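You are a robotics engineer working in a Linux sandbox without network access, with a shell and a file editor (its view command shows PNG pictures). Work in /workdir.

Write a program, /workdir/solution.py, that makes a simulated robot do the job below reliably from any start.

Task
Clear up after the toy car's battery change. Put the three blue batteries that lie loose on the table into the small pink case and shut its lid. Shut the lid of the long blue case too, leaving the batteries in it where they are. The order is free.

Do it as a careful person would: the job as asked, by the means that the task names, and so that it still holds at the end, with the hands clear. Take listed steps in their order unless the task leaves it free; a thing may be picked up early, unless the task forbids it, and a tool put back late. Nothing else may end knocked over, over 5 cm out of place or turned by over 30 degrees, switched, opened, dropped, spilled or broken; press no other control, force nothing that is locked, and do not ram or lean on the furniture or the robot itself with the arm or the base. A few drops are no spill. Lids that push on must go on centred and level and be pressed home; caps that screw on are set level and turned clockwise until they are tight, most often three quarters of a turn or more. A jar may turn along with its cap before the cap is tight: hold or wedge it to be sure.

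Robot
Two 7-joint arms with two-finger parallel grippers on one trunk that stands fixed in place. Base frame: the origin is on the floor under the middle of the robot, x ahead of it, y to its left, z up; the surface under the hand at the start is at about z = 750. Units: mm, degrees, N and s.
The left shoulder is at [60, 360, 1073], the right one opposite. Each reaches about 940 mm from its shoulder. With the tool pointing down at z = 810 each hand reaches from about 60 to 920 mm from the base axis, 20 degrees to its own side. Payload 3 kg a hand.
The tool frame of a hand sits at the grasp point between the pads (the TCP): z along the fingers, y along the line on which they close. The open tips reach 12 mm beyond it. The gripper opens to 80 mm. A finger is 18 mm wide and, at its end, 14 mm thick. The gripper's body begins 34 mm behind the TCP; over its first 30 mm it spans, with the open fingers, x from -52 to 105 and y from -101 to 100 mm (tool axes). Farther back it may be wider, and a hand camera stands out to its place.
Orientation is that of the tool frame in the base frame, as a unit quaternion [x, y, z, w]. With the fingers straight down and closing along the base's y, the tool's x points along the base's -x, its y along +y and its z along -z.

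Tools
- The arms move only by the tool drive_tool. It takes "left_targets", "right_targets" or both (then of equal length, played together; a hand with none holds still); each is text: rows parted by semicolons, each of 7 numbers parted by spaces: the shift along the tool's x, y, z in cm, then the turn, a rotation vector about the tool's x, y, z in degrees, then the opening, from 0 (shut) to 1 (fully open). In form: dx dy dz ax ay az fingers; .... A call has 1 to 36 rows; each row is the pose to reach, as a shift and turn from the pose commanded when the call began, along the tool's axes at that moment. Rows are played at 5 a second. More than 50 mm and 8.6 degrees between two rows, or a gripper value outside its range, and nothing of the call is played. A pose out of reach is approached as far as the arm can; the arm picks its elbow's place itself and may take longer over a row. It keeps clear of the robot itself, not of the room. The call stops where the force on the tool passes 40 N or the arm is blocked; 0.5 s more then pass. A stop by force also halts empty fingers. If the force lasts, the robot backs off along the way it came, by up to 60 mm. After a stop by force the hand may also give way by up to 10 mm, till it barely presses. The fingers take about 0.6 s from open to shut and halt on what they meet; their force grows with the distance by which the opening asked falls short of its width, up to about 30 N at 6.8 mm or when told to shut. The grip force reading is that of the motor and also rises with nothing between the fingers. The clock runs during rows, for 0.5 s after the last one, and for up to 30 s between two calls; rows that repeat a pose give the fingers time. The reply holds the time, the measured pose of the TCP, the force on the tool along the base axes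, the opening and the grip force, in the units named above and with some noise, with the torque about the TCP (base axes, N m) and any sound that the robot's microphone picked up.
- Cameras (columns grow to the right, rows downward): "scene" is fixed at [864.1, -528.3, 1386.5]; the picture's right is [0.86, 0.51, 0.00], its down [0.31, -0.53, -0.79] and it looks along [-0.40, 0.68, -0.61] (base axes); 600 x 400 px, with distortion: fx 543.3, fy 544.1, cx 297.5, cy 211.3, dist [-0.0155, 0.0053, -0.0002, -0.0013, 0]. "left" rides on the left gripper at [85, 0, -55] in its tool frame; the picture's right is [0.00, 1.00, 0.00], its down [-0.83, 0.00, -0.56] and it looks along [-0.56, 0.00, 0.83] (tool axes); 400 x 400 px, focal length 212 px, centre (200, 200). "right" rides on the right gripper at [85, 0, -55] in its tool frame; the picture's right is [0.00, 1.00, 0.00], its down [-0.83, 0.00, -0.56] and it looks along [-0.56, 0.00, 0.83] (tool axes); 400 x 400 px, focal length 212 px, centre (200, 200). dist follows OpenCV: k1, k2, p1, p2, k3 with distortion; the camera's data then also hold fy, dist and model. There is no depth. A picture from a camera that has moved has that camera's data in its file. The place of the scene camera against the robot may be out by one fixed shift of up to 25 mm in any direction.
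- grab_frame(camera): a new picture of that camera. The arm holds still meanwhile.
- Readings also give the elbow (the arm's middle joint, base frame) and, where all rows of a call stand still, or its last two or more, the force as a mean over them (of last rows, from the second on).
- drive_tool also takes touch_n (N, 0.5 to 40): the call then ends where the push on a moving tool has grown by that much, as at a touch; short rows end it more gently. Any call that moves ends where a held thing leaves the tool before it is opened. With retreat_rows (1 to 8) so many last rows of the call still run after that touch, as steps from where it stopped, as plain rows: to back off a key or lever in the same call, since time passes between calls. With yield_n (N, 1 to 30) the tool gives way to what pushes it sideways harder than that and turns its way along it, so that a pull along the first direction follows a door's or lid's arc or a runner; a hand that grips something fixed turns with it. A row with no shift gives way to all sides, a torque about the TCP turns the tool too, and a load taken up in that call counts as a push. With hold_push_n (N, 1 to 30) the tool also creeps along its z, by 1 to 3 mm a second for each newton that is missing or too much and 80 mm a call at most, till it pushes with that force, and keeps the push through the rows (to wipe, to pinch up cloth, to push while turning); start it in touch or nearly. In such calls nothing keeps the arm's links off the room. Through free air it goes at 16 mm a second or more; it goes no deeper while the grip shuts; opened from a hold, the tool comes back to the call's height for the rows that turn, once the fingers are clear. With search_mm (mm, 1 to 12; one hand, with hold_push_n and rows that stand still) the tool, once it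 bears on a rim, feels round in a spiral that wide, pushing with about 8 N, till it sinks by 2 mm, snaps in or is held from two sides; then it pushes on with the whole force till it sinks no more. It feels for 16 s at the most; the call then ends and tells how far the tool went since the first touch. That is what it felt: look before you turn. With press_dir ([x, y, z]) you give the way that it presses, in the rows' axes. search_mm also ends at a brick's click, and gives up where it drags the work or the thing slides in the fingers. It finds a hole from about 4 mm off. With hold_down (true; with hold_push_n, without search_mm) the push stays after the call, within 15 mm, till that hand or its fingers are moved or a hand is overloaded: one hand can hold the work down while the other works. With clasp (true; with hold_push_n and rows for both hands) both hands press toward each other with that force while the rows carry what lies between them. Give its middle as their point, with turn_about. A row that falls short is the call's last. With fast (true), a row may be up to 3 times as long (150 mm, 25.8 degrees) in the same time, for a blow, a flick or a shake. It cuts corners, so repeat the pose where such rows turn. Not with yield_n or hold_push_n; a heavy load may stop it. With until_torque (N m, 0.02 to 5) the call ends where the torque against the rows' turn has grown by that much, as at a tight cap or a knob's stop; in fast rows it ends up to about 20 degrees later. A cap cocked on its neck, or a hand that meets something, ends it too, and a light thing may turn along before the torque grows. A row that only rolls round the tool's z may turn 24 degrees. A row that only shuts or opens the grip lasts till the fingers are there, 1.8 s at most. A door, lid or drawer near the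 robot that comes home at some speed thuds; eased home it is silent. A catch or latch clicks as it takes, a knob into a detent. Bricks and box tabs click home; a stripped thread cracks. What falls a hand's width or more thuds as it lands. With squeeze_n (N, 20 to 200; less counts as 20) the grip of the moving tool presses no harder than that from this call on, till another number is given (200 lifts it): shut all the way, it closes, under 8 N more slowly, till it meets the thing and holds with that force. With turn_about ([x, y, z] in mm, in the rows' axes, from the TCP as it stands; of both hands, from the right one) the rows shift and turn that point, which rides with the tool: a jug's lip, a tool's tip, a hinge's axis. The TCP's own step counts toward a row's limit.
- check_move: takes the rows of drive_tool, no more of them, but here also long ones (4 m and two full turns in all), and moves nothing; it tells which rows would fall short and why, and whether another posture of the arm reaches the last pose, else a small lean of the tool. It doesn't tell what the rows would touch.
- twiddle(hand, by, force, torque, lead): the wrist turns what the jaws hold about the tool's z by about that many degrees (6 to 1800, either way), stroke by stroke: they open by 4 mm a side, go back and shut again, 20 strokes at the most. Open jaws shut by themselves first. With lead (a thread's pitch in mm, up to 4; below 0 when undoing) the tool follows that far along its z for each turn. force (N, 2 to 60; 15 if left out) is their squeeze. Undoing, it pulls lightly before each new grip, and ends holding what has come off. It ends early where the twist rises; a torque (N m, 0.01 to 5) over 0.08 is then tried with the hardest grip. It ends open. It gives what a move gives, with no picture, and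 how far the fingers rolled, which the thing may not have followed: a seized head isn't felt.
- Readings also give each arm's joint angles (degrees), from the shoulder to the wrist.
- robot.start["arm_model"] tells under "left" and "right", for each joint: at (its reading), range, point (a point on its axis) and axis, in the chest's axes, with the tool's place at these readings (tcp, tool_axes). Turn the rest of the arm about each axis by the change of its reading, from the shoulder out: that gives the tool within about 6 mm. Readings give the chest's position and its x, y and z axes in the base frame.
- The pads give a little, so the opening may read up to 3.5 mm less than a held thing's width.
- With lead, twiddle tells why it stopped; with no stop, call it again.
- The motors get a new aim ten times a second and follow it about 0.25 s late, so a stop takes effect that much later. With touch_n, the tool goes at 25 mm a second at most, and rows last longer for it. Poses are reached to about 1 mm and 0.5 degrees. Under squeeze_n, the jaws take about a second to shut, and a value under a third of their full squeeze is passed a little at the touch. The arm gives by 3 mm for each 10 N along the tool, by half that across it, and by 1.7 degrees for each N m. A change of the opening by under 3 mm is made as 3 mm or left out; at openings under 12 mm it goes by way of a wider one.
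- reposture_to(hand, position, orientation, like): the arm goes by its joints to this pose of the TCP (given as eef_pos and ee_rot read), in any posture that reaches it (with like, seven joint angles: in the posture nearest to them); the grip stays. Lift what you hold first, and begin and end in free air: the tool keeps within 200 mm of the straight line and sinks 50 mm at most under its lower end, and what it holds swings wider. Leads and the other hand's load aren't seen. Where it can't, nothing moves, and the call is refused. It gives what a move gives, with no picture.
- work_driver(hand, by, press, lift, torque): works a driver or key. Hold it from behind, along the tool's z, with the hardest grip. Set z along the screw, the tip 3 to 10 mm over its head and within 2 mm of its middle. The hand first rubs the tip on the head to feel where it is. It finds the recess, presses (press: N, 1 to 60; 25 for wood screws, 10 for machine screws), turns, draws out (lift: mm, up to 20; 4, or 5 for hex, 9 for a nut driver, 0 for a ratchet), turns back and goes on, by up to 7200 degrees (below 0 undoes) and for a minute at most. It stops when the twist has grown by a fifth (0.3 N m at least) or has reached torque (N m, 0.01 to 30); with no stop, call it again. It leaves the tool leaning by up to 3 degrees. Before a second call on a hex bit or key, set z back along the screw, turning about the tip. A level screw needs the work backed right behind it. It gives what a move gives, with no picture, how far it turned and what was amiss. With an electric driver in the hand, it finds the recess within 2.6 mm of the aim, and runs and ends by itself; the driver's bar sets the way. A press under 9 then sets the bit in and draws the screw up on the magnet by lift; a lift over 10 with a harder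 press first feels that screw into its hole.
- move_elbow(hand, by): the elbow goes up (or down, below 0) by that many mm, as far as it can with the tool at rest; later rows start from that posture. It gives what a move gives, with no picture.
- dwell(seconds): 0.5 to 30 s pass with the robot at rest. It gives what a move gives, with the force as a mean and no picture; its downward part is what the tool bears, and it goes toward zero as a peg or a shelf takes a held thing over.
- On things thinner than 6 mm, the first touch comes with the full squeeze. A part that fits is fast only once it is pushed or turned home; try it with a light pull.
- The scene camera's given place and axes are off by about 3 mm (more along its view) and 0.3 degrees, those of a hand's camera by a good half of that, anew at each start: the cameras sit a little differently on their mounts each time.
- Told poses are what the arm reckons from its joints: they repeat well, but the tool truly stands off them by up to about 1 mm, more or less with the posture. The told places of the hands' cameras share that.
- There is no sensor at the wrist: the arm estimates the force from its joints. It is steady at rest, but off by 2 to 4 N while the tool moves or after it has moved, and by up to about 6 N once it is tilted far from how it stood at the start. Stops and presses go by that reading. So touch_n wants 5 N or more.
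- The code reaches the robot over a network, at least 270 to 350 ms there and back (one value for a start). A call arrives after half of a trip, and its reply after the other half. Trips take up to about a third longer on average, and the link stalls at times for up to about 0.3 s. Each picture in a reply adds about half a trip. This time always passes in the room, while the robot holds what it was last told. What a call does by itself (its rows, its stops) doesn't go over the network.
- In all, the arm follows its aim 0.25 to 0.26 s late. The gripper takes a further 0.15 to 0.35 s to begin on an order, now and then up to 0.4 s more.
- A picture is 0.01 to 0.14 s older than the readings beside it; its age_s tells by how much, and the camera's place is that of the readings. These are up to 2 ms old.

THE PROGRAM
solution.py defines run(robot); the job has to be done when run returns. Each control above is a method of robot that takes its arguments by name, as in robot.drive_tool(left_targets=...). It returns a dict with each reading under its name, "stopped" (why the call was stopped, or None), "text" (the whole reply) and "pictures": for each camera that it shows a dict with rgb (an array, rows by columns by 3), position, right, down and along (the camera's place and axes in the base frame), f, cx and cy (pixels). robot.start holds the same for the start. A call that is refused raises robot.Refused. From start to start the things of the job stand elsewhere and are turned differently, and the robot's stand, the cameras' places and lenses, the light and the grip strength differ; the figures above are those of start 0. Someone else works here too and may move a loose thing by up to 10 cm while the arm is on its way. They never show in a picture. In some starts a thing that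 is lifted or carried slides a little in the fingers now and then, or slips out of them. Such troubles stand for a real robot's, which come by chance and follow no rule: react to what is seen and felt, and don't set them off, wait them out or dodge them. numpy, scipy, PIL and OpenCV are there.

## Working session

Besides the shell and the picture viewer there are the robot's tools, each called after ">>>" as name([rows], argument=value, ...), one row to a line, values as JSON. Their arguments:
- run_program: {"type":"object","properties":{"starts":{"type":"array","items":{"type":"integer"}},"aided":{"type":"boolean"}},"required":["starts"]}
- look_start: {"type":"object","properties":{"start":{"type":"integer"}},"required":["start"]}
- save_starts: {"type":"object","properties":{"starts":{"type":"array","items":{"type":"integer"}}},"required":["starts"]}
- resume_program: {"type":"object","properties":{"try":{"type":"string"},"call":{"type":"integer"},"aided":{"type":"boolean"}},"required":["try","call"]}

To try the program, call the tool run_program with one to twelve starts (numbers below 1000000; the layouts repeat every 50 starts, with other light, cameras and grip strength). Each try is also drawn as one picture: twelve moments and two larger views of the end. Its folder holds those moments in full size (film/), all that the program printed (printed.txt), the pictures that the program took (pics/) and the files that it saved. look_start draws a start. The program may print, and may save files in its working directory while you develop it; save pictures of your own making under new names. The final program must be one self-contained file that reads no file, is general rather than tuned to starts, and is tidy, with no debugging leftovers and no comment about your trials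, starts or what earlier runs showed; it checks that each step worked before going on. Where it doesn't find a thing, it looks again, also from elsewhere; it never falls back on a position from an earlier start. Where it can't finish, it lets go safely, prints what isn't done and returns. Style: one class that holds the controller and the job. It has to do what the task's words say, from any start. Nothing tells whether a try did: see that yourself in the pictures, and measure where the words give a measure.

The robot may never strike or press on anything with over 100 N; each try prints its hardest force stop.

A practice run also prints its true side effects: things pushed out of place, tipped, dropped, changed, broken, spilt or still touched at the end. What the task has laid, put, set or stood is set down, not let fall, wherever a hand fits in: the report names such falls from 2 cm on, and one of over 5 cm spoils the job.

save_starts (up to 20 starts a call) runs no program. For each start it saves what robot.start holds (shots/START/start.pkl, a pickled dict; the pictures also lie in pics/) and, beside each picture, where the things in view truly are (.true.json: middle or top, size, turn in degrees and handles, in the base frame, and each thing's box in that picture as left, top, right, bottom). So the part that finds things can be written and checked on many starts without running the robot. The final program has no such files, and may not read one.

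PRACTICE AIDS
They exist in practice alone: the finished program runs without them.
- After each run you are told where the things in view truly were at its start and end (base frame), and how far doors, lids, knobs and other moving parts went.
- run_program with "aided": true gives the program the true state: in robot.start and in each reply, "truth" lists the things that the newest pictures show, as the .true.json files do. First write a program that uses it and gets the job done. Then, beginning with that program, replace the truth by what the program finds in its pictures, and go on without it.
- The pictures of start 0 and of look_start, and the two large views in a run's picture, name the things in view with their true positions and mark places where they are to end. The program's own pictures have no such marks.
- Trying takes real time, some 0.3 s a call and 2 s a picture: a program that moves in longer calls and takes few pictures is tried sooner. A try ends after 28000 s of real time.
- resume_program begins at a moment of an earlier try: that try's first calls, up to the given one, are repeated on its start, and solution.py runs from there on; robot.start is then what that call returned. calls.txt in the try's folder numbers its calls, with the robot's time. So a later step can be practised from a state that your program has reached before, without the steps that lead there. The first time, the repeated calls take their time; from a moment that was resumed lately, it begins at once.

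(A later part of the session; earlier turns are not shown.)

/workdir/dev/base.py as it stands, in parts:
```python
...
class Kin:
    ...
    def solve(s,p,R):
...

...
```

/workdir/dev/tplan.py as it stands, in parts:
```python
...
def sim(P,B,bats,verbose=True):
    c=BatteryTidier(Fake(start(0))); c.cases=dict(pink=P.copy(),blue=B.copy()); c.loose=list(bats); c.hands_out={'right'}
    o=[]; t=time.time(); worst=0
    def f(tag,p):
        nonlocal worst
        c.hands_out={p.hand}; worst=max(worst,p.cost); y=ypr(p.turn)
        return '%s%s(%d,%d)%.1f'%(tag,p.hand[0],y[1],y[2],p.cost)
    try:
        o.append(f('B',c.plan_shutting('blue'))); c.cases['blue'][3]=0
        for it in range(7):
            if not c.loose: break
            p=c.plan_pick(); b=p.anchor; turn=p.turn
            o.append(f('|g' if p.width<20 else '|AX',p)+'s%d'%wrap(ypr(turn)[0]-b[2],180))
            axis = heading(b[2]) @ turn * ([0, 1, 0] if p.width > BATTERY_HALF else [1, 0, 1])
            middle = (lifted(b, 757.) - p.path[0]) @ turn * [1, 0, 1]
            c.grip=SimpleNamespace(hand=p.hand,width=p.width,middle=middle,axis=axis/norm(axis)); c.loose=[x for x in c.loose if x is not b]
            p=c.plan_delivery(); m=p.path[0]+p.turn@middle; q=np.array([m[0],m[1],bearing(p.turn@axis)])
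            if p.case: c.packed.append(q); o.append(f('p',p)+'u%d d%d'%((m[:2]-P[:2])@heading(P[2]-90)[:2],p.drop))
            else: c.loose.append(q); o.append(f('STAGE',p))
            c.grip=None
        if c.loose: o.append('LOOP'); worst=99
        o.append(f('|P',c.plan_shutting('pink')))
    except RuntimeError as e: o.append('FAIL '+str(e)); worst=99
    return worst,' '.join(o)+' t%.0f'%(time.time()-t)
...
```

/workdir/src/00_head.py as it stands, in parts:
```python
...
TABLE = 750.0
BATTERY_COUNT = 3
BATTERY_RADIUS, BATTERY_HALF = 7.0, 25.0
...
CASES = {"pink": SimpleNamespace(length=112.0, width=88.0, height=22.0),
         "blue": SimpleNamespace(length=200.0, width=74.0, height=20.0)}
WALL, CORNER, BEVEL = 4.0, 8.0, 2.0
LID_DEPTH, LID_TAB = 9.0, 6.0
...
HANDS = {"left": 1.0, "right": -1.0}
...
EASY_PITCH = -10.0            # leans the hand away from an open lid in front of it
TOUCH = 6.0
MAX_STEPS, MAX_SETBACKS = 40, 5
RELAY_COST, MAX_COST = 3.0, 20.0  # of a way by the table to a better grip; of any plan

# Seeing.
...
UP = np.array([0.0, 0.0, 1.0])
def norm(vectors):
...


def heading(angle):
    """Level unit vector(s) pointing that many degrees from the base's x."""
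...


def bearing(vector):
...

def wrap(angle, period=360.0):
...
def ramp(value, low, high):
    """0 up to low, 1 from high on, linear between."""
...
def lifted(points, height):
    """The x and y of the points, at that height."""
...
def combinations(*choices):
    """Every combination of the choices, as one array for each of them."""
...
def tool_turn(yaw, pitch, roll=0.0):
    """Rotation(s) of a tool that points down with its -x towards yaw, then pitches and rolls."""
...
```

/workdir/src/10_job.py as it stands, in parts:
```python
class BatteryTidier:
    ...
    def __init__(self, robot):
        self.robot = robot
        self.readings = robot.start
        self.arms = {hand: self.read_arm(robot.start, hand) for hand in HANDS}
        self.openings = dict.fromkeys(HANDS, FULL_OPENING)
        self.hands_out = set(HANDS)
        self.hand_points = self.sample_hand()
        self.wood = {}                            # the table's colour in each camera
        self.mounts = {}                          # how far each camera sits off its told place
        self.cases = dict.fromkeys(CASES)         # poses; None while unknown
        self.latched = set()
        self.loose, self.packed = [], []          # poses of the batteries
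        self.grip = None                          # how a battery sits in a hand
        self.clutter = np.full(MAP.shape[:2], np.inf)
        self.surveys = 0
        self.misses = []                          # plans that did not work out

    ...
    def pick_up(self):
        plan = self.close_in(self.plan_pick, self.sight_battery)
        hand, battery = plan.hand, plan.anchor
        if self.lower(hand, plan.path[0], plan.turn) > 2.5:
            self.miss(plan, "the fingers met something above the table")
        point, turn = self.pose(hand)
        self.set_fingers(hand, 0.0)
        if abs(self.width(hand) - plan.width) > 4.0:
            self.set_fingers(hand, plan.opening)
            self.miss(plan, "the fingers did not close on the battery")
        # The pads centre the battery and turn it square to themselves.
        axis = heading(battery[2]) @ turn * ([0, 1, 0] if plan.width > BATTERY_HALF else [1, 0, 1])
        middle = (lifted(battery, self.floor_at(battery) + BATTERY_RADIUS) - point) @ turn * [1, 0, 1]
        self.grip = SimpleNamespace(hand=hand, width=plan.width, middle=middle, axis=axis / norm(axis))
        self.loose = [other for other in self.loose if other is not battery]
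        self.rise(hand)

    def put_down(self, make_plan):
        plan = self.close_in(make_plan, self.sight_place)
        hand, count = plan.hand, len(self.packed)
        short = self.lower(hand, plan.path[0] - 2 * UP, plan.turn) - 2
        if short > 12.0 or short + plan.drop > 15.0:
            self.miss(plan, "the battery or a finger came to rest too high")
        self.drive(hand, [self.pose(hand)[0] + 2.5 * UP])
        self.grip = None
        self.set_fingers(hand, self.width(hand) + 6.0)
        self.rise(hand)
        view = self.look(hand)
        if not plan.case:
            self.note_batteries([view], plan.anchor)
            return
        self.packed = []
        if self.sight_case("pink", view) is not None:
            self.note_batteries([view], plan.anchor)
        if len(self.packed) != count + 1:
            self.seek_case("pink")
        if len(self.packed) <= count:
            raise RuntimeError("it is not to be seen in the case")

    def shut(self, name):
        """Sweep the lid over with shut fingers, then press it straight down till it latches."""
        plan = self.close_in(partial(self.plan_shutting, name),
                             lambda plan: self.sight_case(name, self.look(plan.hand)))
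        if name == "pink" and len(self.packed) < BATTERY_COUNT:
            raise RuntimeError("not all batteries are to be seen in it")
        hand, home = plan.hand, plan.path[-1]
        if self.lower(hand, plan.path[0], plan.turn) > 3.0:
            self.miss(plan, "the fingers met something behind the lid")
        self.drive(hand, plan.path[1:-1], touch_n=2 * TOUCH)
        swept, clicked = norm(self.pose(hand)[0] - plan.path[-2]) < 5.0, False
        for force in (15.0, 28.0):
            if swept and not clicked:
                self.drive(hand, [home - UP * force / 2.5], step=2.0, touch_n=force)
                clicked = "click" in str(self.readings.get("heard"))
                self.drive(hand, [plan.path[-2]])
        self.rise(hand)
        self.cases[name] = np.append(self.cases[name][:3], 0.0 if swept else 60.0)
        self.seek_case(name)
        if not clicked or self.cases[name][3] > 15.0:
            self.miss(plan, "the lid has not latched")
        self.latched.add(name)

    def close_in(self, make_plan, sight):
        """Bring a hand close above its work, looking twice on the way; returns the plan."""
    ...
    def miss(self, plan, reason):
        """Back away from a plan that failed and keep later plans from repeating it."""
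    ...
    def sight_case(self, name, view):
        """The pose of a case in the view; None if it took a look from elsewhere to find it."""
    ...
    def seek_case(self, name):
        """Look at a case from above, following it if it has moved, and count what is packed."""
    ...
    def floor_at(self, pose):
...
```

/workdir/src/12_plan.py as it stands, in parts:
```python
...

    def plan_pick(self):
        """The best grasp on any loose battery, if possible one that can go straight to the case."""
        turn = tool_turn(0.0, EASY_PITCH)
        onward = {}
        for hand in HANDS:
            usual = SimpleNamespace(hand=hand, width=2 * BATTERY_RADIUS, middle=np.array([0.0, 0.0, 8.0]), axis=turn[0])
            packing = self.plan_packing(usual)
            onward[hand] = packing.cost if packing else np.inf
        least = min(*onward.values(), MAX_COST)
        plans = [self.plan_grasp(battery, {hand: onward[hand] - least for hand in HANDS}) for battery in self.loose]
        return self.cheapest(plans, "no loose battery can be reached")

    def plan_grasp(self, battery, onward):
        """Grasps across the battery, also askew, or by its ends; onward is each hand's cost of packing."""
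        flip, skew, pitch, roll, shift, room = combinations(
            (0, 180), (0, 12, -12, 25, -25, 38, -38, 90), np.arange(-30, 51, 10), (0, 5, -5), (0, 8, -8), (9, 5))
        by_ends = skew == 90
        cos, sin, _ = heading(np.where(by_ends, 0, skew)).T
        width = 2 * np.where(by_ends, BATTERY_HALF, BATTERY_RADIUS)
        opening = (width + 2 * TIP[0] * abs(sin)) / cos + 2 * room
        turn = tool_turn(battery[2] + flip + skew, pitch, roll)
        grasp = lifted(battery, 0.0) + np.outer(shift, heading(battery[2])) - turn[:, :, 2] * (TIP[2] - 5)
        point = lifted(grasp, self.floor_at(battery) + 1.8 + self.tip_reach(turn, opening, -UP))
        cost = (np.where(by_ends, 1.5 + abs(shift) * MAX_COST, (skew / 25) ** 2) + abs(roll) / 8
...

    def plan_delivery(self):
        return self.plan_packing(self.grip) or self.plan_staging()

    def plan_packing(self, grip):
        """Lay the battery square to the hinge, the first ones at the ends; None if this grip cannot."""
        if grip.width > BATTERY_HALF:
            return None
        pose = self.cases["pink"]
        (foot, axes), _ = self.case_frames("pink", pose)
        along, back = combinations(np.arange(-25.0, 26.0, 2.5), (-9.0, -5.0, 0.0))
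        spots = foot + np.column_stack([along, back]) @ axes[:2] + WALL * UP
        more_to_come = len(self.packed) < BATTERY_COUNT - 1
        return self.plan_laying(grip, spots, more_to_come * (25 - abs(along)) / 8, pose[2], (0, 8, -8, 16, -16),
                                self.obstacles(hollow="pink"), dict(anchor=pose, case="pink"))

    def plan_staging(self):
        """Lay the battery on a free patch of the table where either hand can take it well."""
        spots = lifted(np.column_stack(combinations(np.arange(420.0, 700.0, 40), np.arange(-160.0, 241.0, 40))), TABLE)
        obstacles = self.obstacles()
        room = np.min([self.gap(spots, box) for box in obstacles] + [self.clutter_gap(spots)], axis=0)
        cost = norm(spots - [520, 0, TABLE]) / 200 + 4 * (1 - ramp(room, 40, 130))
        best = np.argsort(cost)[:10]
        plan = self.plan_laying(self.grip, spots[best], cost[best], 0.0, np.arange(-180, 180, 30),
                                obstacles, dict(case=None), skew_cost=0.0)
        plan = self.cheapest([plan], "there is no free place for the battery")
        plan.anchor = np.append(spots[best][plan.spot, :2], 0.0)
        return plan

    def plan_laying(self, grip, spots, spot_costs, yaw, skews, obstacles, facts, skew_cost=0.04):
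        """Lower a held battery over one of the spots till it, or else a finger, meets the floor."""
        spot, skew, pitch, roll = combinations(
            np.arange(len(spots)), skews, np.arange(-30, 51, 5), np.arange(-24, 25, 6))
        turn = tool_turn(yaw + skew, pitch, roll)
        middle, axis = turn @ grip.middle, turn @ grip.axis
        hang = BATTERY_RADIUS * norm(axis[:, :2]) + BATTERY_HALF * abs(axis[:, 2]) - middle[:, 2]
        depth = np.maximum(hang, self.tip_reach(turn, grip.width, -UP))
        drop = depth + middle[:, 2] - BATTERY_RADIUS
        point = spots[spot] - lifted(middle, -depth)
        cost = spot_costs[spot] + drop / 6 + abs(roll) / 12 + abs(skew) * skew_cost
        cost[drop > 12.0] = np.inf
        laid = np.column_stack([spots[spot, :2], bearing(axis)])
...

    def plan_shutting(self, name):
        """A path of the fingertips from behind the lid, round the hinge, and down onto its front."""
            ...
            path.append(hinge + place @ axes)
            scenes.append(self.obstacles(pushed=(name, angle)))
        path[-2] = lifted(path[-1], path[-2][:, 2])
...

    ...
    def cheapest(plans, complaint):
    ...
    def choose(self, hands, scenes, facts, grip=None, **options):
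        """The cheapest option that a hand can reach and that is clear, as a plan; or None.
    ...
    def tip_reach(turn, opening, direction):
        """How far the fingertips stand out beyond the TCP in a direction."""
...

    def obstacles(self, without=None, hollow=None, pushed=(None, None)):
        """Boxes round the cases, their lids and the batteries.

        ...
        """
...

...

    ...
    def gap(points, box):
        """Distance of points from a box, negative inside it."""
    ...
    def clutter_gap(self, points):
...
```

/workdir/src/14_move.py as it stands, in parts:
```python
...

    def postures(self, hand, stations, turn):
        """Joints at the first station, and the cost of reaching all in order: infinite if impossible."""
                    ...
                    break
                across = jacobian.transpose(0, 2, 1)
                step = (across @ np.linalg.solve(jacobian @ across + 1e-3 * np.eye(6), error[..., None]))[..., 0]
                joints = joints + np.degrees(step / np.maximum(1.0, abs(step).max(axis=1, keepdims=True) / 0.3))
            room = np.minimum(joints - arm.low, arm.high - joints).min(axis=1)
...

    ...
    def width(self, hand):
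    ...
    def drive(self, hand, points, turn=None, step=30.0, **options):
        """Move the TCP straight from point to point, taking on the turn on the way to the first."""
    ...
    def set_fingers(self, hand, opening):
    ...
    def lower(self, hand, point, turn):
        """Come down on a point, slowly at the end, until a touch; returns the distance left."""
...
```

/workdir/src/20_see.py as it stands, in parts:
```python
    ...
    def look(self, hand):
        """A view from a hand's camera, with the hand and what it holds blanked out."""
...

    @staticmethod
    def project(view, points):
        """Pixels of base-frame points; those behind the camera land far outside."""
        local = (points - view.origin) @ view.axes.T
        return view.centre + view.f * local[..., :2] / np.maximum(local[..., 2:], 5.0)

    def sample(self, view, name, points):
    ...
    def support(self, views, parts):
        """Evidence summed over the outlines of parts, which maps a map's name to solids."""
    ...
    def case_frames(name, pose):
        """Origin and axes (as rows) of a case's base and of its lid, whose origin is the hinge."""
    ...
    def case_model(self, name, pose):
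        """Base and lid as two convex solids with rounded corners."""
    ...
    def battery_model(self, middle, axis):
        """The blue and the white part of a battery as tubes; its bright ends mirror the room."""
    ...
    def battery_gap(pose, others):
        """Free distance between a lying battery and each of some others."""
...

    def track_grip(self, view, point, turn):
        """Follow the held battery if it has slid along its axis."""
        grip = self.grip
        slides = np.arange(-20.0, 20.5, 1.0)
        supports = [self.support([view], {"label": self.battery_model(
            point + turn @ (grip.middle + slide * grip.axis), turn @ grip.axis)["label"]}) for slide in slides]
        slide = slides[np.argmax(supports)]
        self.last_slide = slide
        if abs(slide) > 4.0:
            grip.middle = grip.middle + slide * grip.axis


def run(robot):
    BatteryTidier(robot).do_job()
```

```bash
cd /workdir/src; python - <<'EOF'
s=open('14_move.py').read()
s=s.replace('''                across = jacobian.transpose(0, 2, 1)
                step = (across @ np.linalg.solve(jacobian @ across + 1e-3 * np.eye(6), error[..., None]))[..., 0]
''','''                step = self.joint_step(jacobian, error)
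                blocked = np.where(step > 0, joints >= arm.high, joints <= arm.low)
                step = self.joint_step(jacobian * ~blocked[:, None], error)
''')
s=s.replace('''    def postures(self''','''    @staticmethod
    def joint_step(jacobian, error):
        across = jacobian.transpose(0, 2, 1)
        return (across @ np.linalg.solve(jacobian @ across + 1e-3 * np.eye(6), error[..., None]))[..., 0]

    def postures(self''')
open('14_move.py','w').write(s)

s=open('12_plan.py').read()
a=s.index('    def plan_pick('); b=s.index('    def plan_grasp(')
s=s[:a]+'''    def packing_costs(self, pose):
        """For each hand the cost of packing a well-held battery with the pink case at that pose."""
        plans = [self.plan_packing(SimpleNamespace(hand=hand, width=2 * BATTERY_RADIUS, middle=np.array([0, 0, 8.0]),
                                                   axis=tool_turn(0.0, EASY_PITCH)[0]), pose) for hand in HANDS]
        return {hand: plan.cost if plan else MAX_COST for hand, plan in zip(HANDS, plans)}

    def plan_pick(self, onward):
        """The best grasp on any loose battery; onward is each hand's extra cost of packing it."""
        return self.cheapest([self.plan_grasp(battery, onward) for battery in self.loose],
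                             "no loose battery can be reached")

'''+s[b:]
s=s.replace('''"""Grasps across the battery, also askew, or by its ends; onward is each hand's cost of packing."""''','''"""Grasp across the battery, also askew, or by its ends; best so that it can go straight to the case."""''')
a=s.index('    def plan_delivery('); b=s.index('    def plan_shutting(')
s=s[:a]+'''    def plan_delivery(self):
        return self.plan_packing(self.grip, self.cases["pink"]) or self.plan_staging()

    def plan_packing(self, grip, pose):
        """Lay the battery square to the hinge of the pink case at that pose; None if the grip cannot.

        The case is filled from its far end: a battery that is not the last shoves the others
        up, to leave the fingers room for the next.
        """
        if grip.width > BATTERY_HALF:
            return None
        (foot, axes), _ = self.case_frames("pink", pose)
        filled = [lifted(other, TABLE) - foot for other in self.packed] or [foot - self.arms[grip.hand].points[0]]
        onward = axes[0] * np.copysign(1.0, np.sum(filled, axis=0) @ axes[0])
        along, back = combinations(np.arange(-25.0, 26.0, 2.5), (-8.0, -4.0, 0.0, 6.0))
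        spots = foot + np.outer(along, onward) + np.outer(back, axes[1]) + WALL * UP
        shoves, cost = np.zeros_like(spots), np.zeros(len(spots))
        if not self.packed:
            cost = np.where(along < 7, np.inf, (25 - along) / 12)
        elif len(self.packed) < BATTERY_COUNT - 1:
            aslant = sum(abs(heading(other[2]) @ onward) * 2 * (BATTERY_HALF - BATTERY_RADIUS) for other in self.packed)
            shoves = np.outer(np.maximum(8.0 - max(aslant - 12.0, 0.0) - along, 0.0), onward)
        scenes = [self.obstacles({"pink": pose}, hollow=True, touch=touch) for touch in (2.5, None)]
        return self.plan_laying(grip, spots, shoves, cost, pose[2] + np.arange(-16, 17, 8), scenes,
                                dict(anchor=pose, case="pink"))

    def plan_staging(self):
        """Lay the battery on a free patch of the table where either hand can take it well."""
        spots = lifted(np.column_stack(combinations(np.arange(420.0, 700.0, 40), np.arange(-160.0, 241.0, 40))), TABLE)
        obstacles = self.obstacles()
        room = np.min([self.gap(spots, box) for box in obstacles] + [self.clutter_gap(spots)], axis=0)
        cost = norm(spots - [520, 0, TABLE]) / 200 + 4 * (1 - ramp(room, 40, 130))
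        best = np.argsort(cost)[:10]
        plan = self.plan_laying(self.grip, spots[best], np.zeros((10, 3)), cost[best], np.arange(-180, 180, 30),
                                [obstacles], dict(case=None))
        plan = self.cheapest([plan], "there is no free place for the battery")
        plan.anchor = lifted(plan.spot, 0.0)
        return plan

    def plan_laying(self, grip, spots, shoves, spot_costs, yaws, scenes, facts):
        """Lower a held battery over one of the spots till it, or else a finger, meets the floor."""
        index, yaw, pitch, roll = combinations(
            np.arange(len(spots)), yaws, np.arange(-30, 51, 5), np.arange(-24, 25, 6))
        turn = tool_turn(yaw, pitch, roll)
        middle, axis = turn @ grip.middle, turn @ grip.axis
        hang = BATTERY_RADIUS * norm(axis[:, :2]) + BATTERY_HALF * abs(axis[:, 2]) - middle[:, 2]
        depth = np.maximum(hang, self.tip_reach(turn, grip.width, -UP))
        drop = depth + middle[:, 2] - BATTERY_RADIUS
        point = spots[index] - lifted(middle, -depth)
        cost = spot_costs[index] + drop / 6 + abs(roll) / 12 + abs(yaw - np.median(yaws)) / np.ptp(yaws)
        cost[drop > 12.0] = np.inf
        laid = np.column_stack([spots[index, :2], bearing(axis)])
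        for other in self.packed:
            cost[self.battery_gap(other, laid) < 3.0] = np.inf
        return self.choose({grip.hand: 0.0}, scenes, dict(facts, middle=grip.middle), grip,
                           path=np.stack([point, point + shoves[index]], axis=1), turn=turn,
                           opening=np.full(len(turn), grip.width), cost=cost, drop=drop, spot=spots[index])

    def plan_fetching(self):
        """Take the pink case by the top of its lid and slide it a little, to where packing is easiest."""
        pose, goals = self.cases["pink"], []
        for arm, twist, share in itertools.product(self.arms.values(), (0, -NUDGE_TURN, NUDGE_TURN), (1.0, 0.5)):
            way = arm.points[0, :2] - pose[:2]
            goal = pose + [*(way / norm(way) * NUDGE * share), twist, 0.0]
            rim = self.case_model("pink", goal)["pink"][0]
            if min(self.clutter_gap(rim).min(), *(self.gap(rim, box).min() for box in self.obstacles({"pink": None}))) > 3:
                goals.append(SimpleNamespace(pose=goal, cost=min(self.packing_costs(goal).values()) + abs(twist) / 50))
        goal = self.cheapest(goals, "there is no room to move it").pose
        flip, pitch, roll, along = combinations((0, 180), np.arange(-30, 46, 15), (0, 8, -8), (0, 25, -25))
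        turn, path = tool_turn(pose[2] + 90 + flip, pitch, roll), []
        for place in (pose, goal):
            _, (hinge, axes) = self.case_frames("pink", place)
            path.append(hinge + np.outer(along, axes[0]) + [0, CASES["pink"].width - 4, LID_DEPTH / 2] @ axes)
        plan = self.choose(dict.fromkeys(HANDS, 0.0), [self.obstacles()], dict(anchor=pose, goal=goal),
                           path=np.stack(path, axis=1), turn=turn, opening=np.full(len(turn), 34.0),
                           cost=abs(pitch) / 40 + abs(roll) / 6 + abs(along) / 40)
        return self.cheapest([plan], "its lid cannot be reached")

'''+s[b:]
s=s.replace("scenes.append(self.obstacles(pushed=(name, angle)))","scenes.append(self.obstacles({name: [*pose[:3], angle]}, lid_touch=name))")
a=s.index('    def obstacles('); b=s.index('    @staticmethod\n    def gap(')
s=s[:a]+'''    def obstacles(self, poses=(), without=None, hollow=False, touch=None, lid_touch=None):
        """Boxes round the cases, their lids and the batteries; poses overrides those of the cases.

        A box's touch is the cost of fingers on it, None if they must keep off. They are free to
        touch the lid that lid_touch names. With hollow the pink case is four walls, and with touch
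        also the batteries in it.
        """
        def box(origin, axes, low, high, touch=None):
            return SimpleNamespace(middle=origin + np.add(low, high) / 2 @ axes, axes=axes,
                                   half=np.subtract(high, low) / 2, touch=touch)

        boxes = []
        for name, pose in {**self.cases, **dict(poses)}.items():
            if pose is None:
                continue
            case, (base, lid) = CASES[name], self.case_frames(name, pose)
            x, y, z = case.length / 2, case.width / 2, case.height
            boxes.append(box(*lid, [-x, 0, 0], [x, case.width + LID_TAB, LID_DEPTH], 0.0 if name == lid_touch else None))
            if hollow and name == "pink":
                boxes += [box(*base, [-x, at, -z], [x, at + WALL, z]) for at in (-y, y - WALL)]
                boxes += [box(*base, [at, -y, -z], [at + WALL, y, z]) for at in (-x, x - WALL)]
            else:
                boxes.append(box(*base, [-x, -y, -z], [x, y, z]))
        half = np.array([BATTERY_HALF, BATTERY_RADIUS, BATTERY_RADIUS])
        for batteries, cost in ((self.loose, None), (self.packed if touch else [], touch)):
            boxes += [box(lifted(pose, self.floor_at(pose) + BATTERY_RADIUS),
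                          np.array([heading(pose[2]), heading(pose[2] + 90), UP]), -half, half, cost)
                      for pose in batteries if pose is not without]
        return boxes

'''+s[b:]
open('12_plan.py','w').write(s)

s=open('00_head.py').read()
s=s.replace("TOUCH = 6.0\n","TOUCH = 6.0\nNUDGE, NUDGE_TURN = 40.0, 22.0  # how far the pink case may be moved to bring it within reach\n")
s=s.replace("RELAY_COST, MAX_COST = 3.0, 20.0  # of a way by the table to a better grip; of any plan\n","RELAY_COST = 3.0              # of setting a battery down in between, to take it better\nHARD_COST, MAX_COST = 7.0, 20.0\n")
open('00_head.py','w').write(s)

s=open('10_job.py').read()
s=s.replace('''        plan = self.close_in(self.plan_pick, self.sight_battery)
''','''        costs = self.packing_costs(self.cases["pink"])
        least = min(costs.values())
        if least > HARD_COST and not self.fetched and not self.packed:
            return self.fetch_case()
        if least >= MAX_COST:
            raise RuntimeError("neither hand could lay it in the case")
        plan = self.close_in(partial(self.plan_pick, {hand: costs[hand] - least for hand in HANDS}), self.sight_battery)
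''')
s=s.replace('''        if short > 12.0 or short + plan.drop > 15.0:
            self.miss(plan, "the battery or a finger came to rest too high")
        self.drive(hand, [self.pose(hand)[0] + 2.5 * UP])
''','''        if short + plan.drop > 16.0:
            self.miss(plan, "the battery or a finger came to rest too high")
        eased = self.pose(hand)[0] + 2.5 * UP
        self.drive(hand, [eased, eased + plan.path[1] - plan.path[0]], step=4.0)
''')
s=s.replace('''    def shut(self, name):''','''    def fetch_case(self):
        """Bring the pink case within better reach."""
        plan = self.close_in(self.plan_fetching, lambda plan: self.sight_case("pink", self.look(plan.hand)))
        hand = plan.hand
        if self.lower(hand, plan.path[0], plan.turn) > 2.5:
            self.miss(plan, "the fingers met the top of the lid")
        self.set_fingers(hand, 0.0)
        self.fetched = self.width(hand) > 1.0
        if self.fetched:
            twist = Rotation.from_euler("z", wrap(plan.goal[2] - plan.anchor[2]), degrees=True).as_matrix()
            self.drive(hand, [plan.path[1]], twist @ plan.turn, step=4.0, touch_n=2 * TOUCH)
            self.cases["pink"] = plan.goal
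        self.set_fingers(hand, plan.opening)
        self.seek_case("pink")
        if not self.fetched:
            self.miss(plan, "the fingers did not close on the lid")

    def shut(self, name):''')
s=s.replace("        self.latched = set()\n","        self.latched, self.fetched = set(), False\n")
open('10_job.py','w').write(s)

s=open('20_see.py').read()
a=s.index('    def track_grip('); b=s.index('\n\ndef run(')
s=s[:a]+'''    def track_grip(self, view, point, turn):
        """Follow the held battery if it has slid or tilted between the pads."""
        grip = self.grip
        view = SimpleNamespace(**{**vars(view), "maps": dict(seen=2 * np.maximum(view.maps["label"], 0) - view.maps["seen"])})

        def moved(change):
            return (grip.middle + [change[0], 0.0, change[1]],
                    Rotation.from_euler("y", 2.5 * change[2], degrees=True).apply(grip.axis))

        def misfit(change):
            middle, axis = moved(change)
            label = self.battery_model(point + turn @ middle, turn @ axis)["label"]
            return 12 * change @ change - self.support([view], dict(seen=label))

        simplex = np.vstack([np.zeros(3), 3 * np.eye(3)])
        change = optimize.minimize(misfit, np.zeros(3), method="Nelder-Mead", options=dict(initial_simplex=simplex)).x
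        self.last_slide = change
        if norm(change) > 3.5:
            grip.middle, grip.axis = moved(change)
'''+s[b:]
open('20_see.py','w').write(s)
EOF
cd ../dev; python - <<'EOF'
s=open('tplan.py').read()
s=s.replace("            p=c.plan_pick(); b=","""            k=c.packing_costs(c.cases['pink']); least=min(k.values())
            if least>HARD_COST and not c.fetched and not c.packed:
                p=c.plan_fetching(); o.append(f('FETCH%.1f'%least,p)+str(p.goal-P)); P=c.cases['pink']=p.goal; c.fetched=True; continue
            if least>=MAX_COST: raise RuntimeError('no pack')
            p=c.plan_pick({h:k[h]-least for h in HANDS}); b=""")
s=s.replace("m=p.path[0]+p.turn@middle;","m=p.path[1]+p.turn@middle;")
s=s.replace("            if p.case: c.packed.append(q);","""            if p.case and len(c.packed)==1:
                d=p.path[1]-p.path[0]
                if norm(d)>0:
                    d=d[:2]/norm(d); c.packed[0][:2]+=d*max(0,31-(c.packed[0][:2]-m[:2])@d)
            if p.case: c.packed.append(q);""")
s=s.replace("range(7)","range(8)")
open('tplan.py','w').write(s)
EOF
export OMP_NUM_THREADS=1 OPENBLAS_NUM_THREADS=1; (python tplan.py 0 1 2 3 4 5 6 7 8 9 10 11 13 14 15 > a.txt &  python tplan.py 16 17 18 19 20 21 22 23 24 25 26 27 28 29 > b.txt; wait); cat a.txt b.txt | sed 's/|gr(-10,0)/|gr/g; s/|gl(-10,0)/|gl/g; s/Br(0,0)0.3//; s/s0 / /g'
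```

```text
0  |gr0.3 pr(-15,0)1.8u22 d2 |gr0.9 pr(-10,0)1.1u7 d0 |gl1.0 pl(-15,0)1.9u-22 d2 |Pl(0,0)0.3 t10
1  |gr0.0 pr(-10,0)1.8u-19 d0 |gr0.1 pr(-10,0)1.1u-7 d0 |gl(-20,0)2.7 pl(-20,0)1.4u22 d0 |Pl(0,0)0.3 t9
2  |gl0.5 pl(-15,0)1.8u-22 d2 |gl0.2 pl(-10,0)1.1u-8 d0 |gl0.3 pl(-15,0)1.7u22 d2 |Pl(0,0)0.3 t20
3  |gr0.1 pr(-20,6)3.1u17 d4 |gr0.1 pr(-20,6)2.2u8 d4 |AXl(-10,0)5.0s-90 STAGEl(0,0)0.1 |gr0.6 pr(-20,0)1.8u-24 d4 |Pl(0,0)0.7 t23
4  |gr0.1 pr(-15,0)1.7u22 d2 |gl0.9 pl(-15,0)1.1u8 d2 |gl(-20,5)5.7s-38 pl(-20,0)1.2u-22 d1 |Pl(0,0)0.3 t8
5  |gr0.2 pr(-10,0)1.9u20 d0 |gr0.4s12 pr(-10,0)1.2u8 d0 |gl2.3 pl(-10,0)3.3u-22 d0 |Pl(0,0)0.3 t22
6  |gl0.5 pl(-15,0)1.8u-22 d2 |gl0.1 pl(-10,0)1.1u-8 d0 |gl(40,5)11.4s38 pl(5,-24)7.9u22 d10 |Pl(-10,0)0.8 t16
7  |gl0.5 pl(-15,0)1.7u22 d2 |gl0.2 pl(-15,0)1.0u8 d2 |gl0.2 pl(-15,0)1.6u-22 d2 |Pl(20,0)1.4 t6
8  FETCH20.0l(15,0)1.7[-37.5  13.8 -22.    0. ] |gl0.1 pl(-15,12)6.4u12 d3 |gl0.1 pl(-20,12)6.5u7 d4 |gl(-30,-5)6.8s38 pl(-25,0)4.2u-25 d0 |Pl(-20,0)2.1 t36
9  |gl0.4 pl(-10,6)3.4u22 d0 |gl0.0 pl(-10,0)2.5u7 d0 |gl0.2 pl(-10,0)2.8u-22 d0 |Pl(0,0)0.3 t20
10  |gl0.4 pl(-15,0)1.7u-22 d2 |gl0.1 pl(-10,0)1.0u-7 d0 |gl0.1 pl(-15,0)1.7u22 d2 |Pl(0,0)0.5 t9
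11  |gr0.0 pr(-10,0)2.0u-19 d0 |gl0.6 pl(-10,0)1.1u-7 d0 |gl(-20,0)1.3s-12 pl(-20,0)1.3u22 d0 |Pl(0,0)0.4 t9
13  |gr0.1 pr(-15,0)1.7u-22 d2 |gr0.0 pr(-10,0)1.0u-8 d0 |gl0.9 pl(-15,0)1.7u22 d2 |Pl(0,0)0.3 t8
14  |gr0.4 pr(-10,18)5.5u12 d4 |gl1.3 pl(-5,0)5.6u7 d2 |gl(-10,-5)2.1 pl(-5,0)5.3u-22 d2 |Pl(-10,0)0.8 t30
15  |gl0.4 pl(-10,-6)2.3u-20 d0 |gl0.0 pl(-10,0)1.5u-7 d0 |gl0.2 pl(-15,0)1.7u22 d2 |Pl(0,0)0.4 t18
16  |gl0.5 pl(-20,0)2.6u24 d4 |gl0.1 pl(-20,0)1.7u8 d4 |gl0.1 pl(-15,0)2.3u-22 d2 |Pl(0,0)0.4 t18
17  |gr0.4 pr(-20,0)2.5u-22 d4 |gr0.1 pr(-20,0)1.7u-8 d4 |gl0.8 pl(-15,0)2.1u24 d2 |Pl(0,0)0.3 t13
18  FETCH8.1r(-30,0)1.6[-36.6 -16.1 -22.    0. ] |gr0.6s12 pr(-25,6)3.7u17 d6 |gr(-20,0)2.4s12 pr(-25,0)2.3u8 d2 |gr(-10,5)2.7s12 pr(-20,0)2.1u-24 d3 |Pl(-20,0)3.4 t39
19  |gl0.4 pl(-10,0)1.7u-19 d0 |gl(-10,-5)1.3 pl(-10,0)1.0u-8 d0 |gl(-20,5)3.8 pl(-15,0)1.5u22 d2 |Pl(0,0)0.3 t8
20  |gl0.5 pl(-15,0)1.7u-22 d2 |gl0.1 pl(-10,0)1.1u-8 d0 |gl0.2 pl(-15,0)1.7u22 d2 |Pr(0,0)0.7 t14
21  |gr0.0 pr(-10,0)2.6u19 d0 |gr0.3 pr(-10,0)1.8u8 d0 |gr(0,0)0.6 pr(-10,0)2.9u-22 d4 |Pr(0,0)0.3 t16
22  |gr0.6 pr(-10,0)1.7u-19 d0 |gl1.1 pl(-10,0)1.3u-8 d0 |gl1.5s25 pl(-10,0)1.9u22 d0 |Pl(0,0)0.3 t10
23  |gr0.1 pr(-15,0)1.8u19 d2 |gr0.1 pr(-10,0)1.1u8 d0 |gr0.4s12 pr(-15,0)1.7u-22 d2 |Pr(0,0)0.7 t26
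24  FETCH20.0l(0,0)0.8[-37.2  14.7  22.    0. ] |gl0.0 pl(-5,-12)6.8u-20 d2 |gl0.2 pl(-5,-6)5.9u-8 d2 |gl0.2 pl(-5,0)5.5u25 d2 |Pl(10,0)1.0 t75
25  |gl0.5 pl(-10,-6)2.5u-20 d0 |gl0.2 pl(-10,0)1.7u-7 d0 |gl0.2 pl(-15,0)1.7u22 d2 |Pl(0,0)0.3 t16
26 Br(0,0)0.8 |gr0.1 pr(-10,0)3.3u-19 d0 |gl3.5 STAGEl(-10,0)0.2 |gr0.5 pr(-10,0)2.6u-7 d0 |gl(40,0)5.4 STAGEl(40,0)0.2 |gr0.5 pr(-15,0)3.2u22 d2 |Pr(0,0)0.3 t39
27  |gl0.4 pl(-10,0)1.8u-20 d0 |gl0.1 pl(-10,0)1.1u-7 d0 |gl0.1 pl(-15,0)1.8u22 d2 |Pl(0,0)0.3 t16
28  |gr0.1 pr(-15,0)1.7u22 d2 |gl(-20,0)1.4 pl(-20,0)0.6u7 d0 |gl(-20,5)4.3s-25 pl(-20,0)1.3u-22 d1 |Pl(0,0)0.3 t8
29  |gl1.1 pl(-30,0)2.9u22 d8 |gl0.0 pl(-30,0)2.2u7 d8 |gl0.2 pl(-25,0)2.3u-24 d6 |Pr(-20,0)7.2 t4
```

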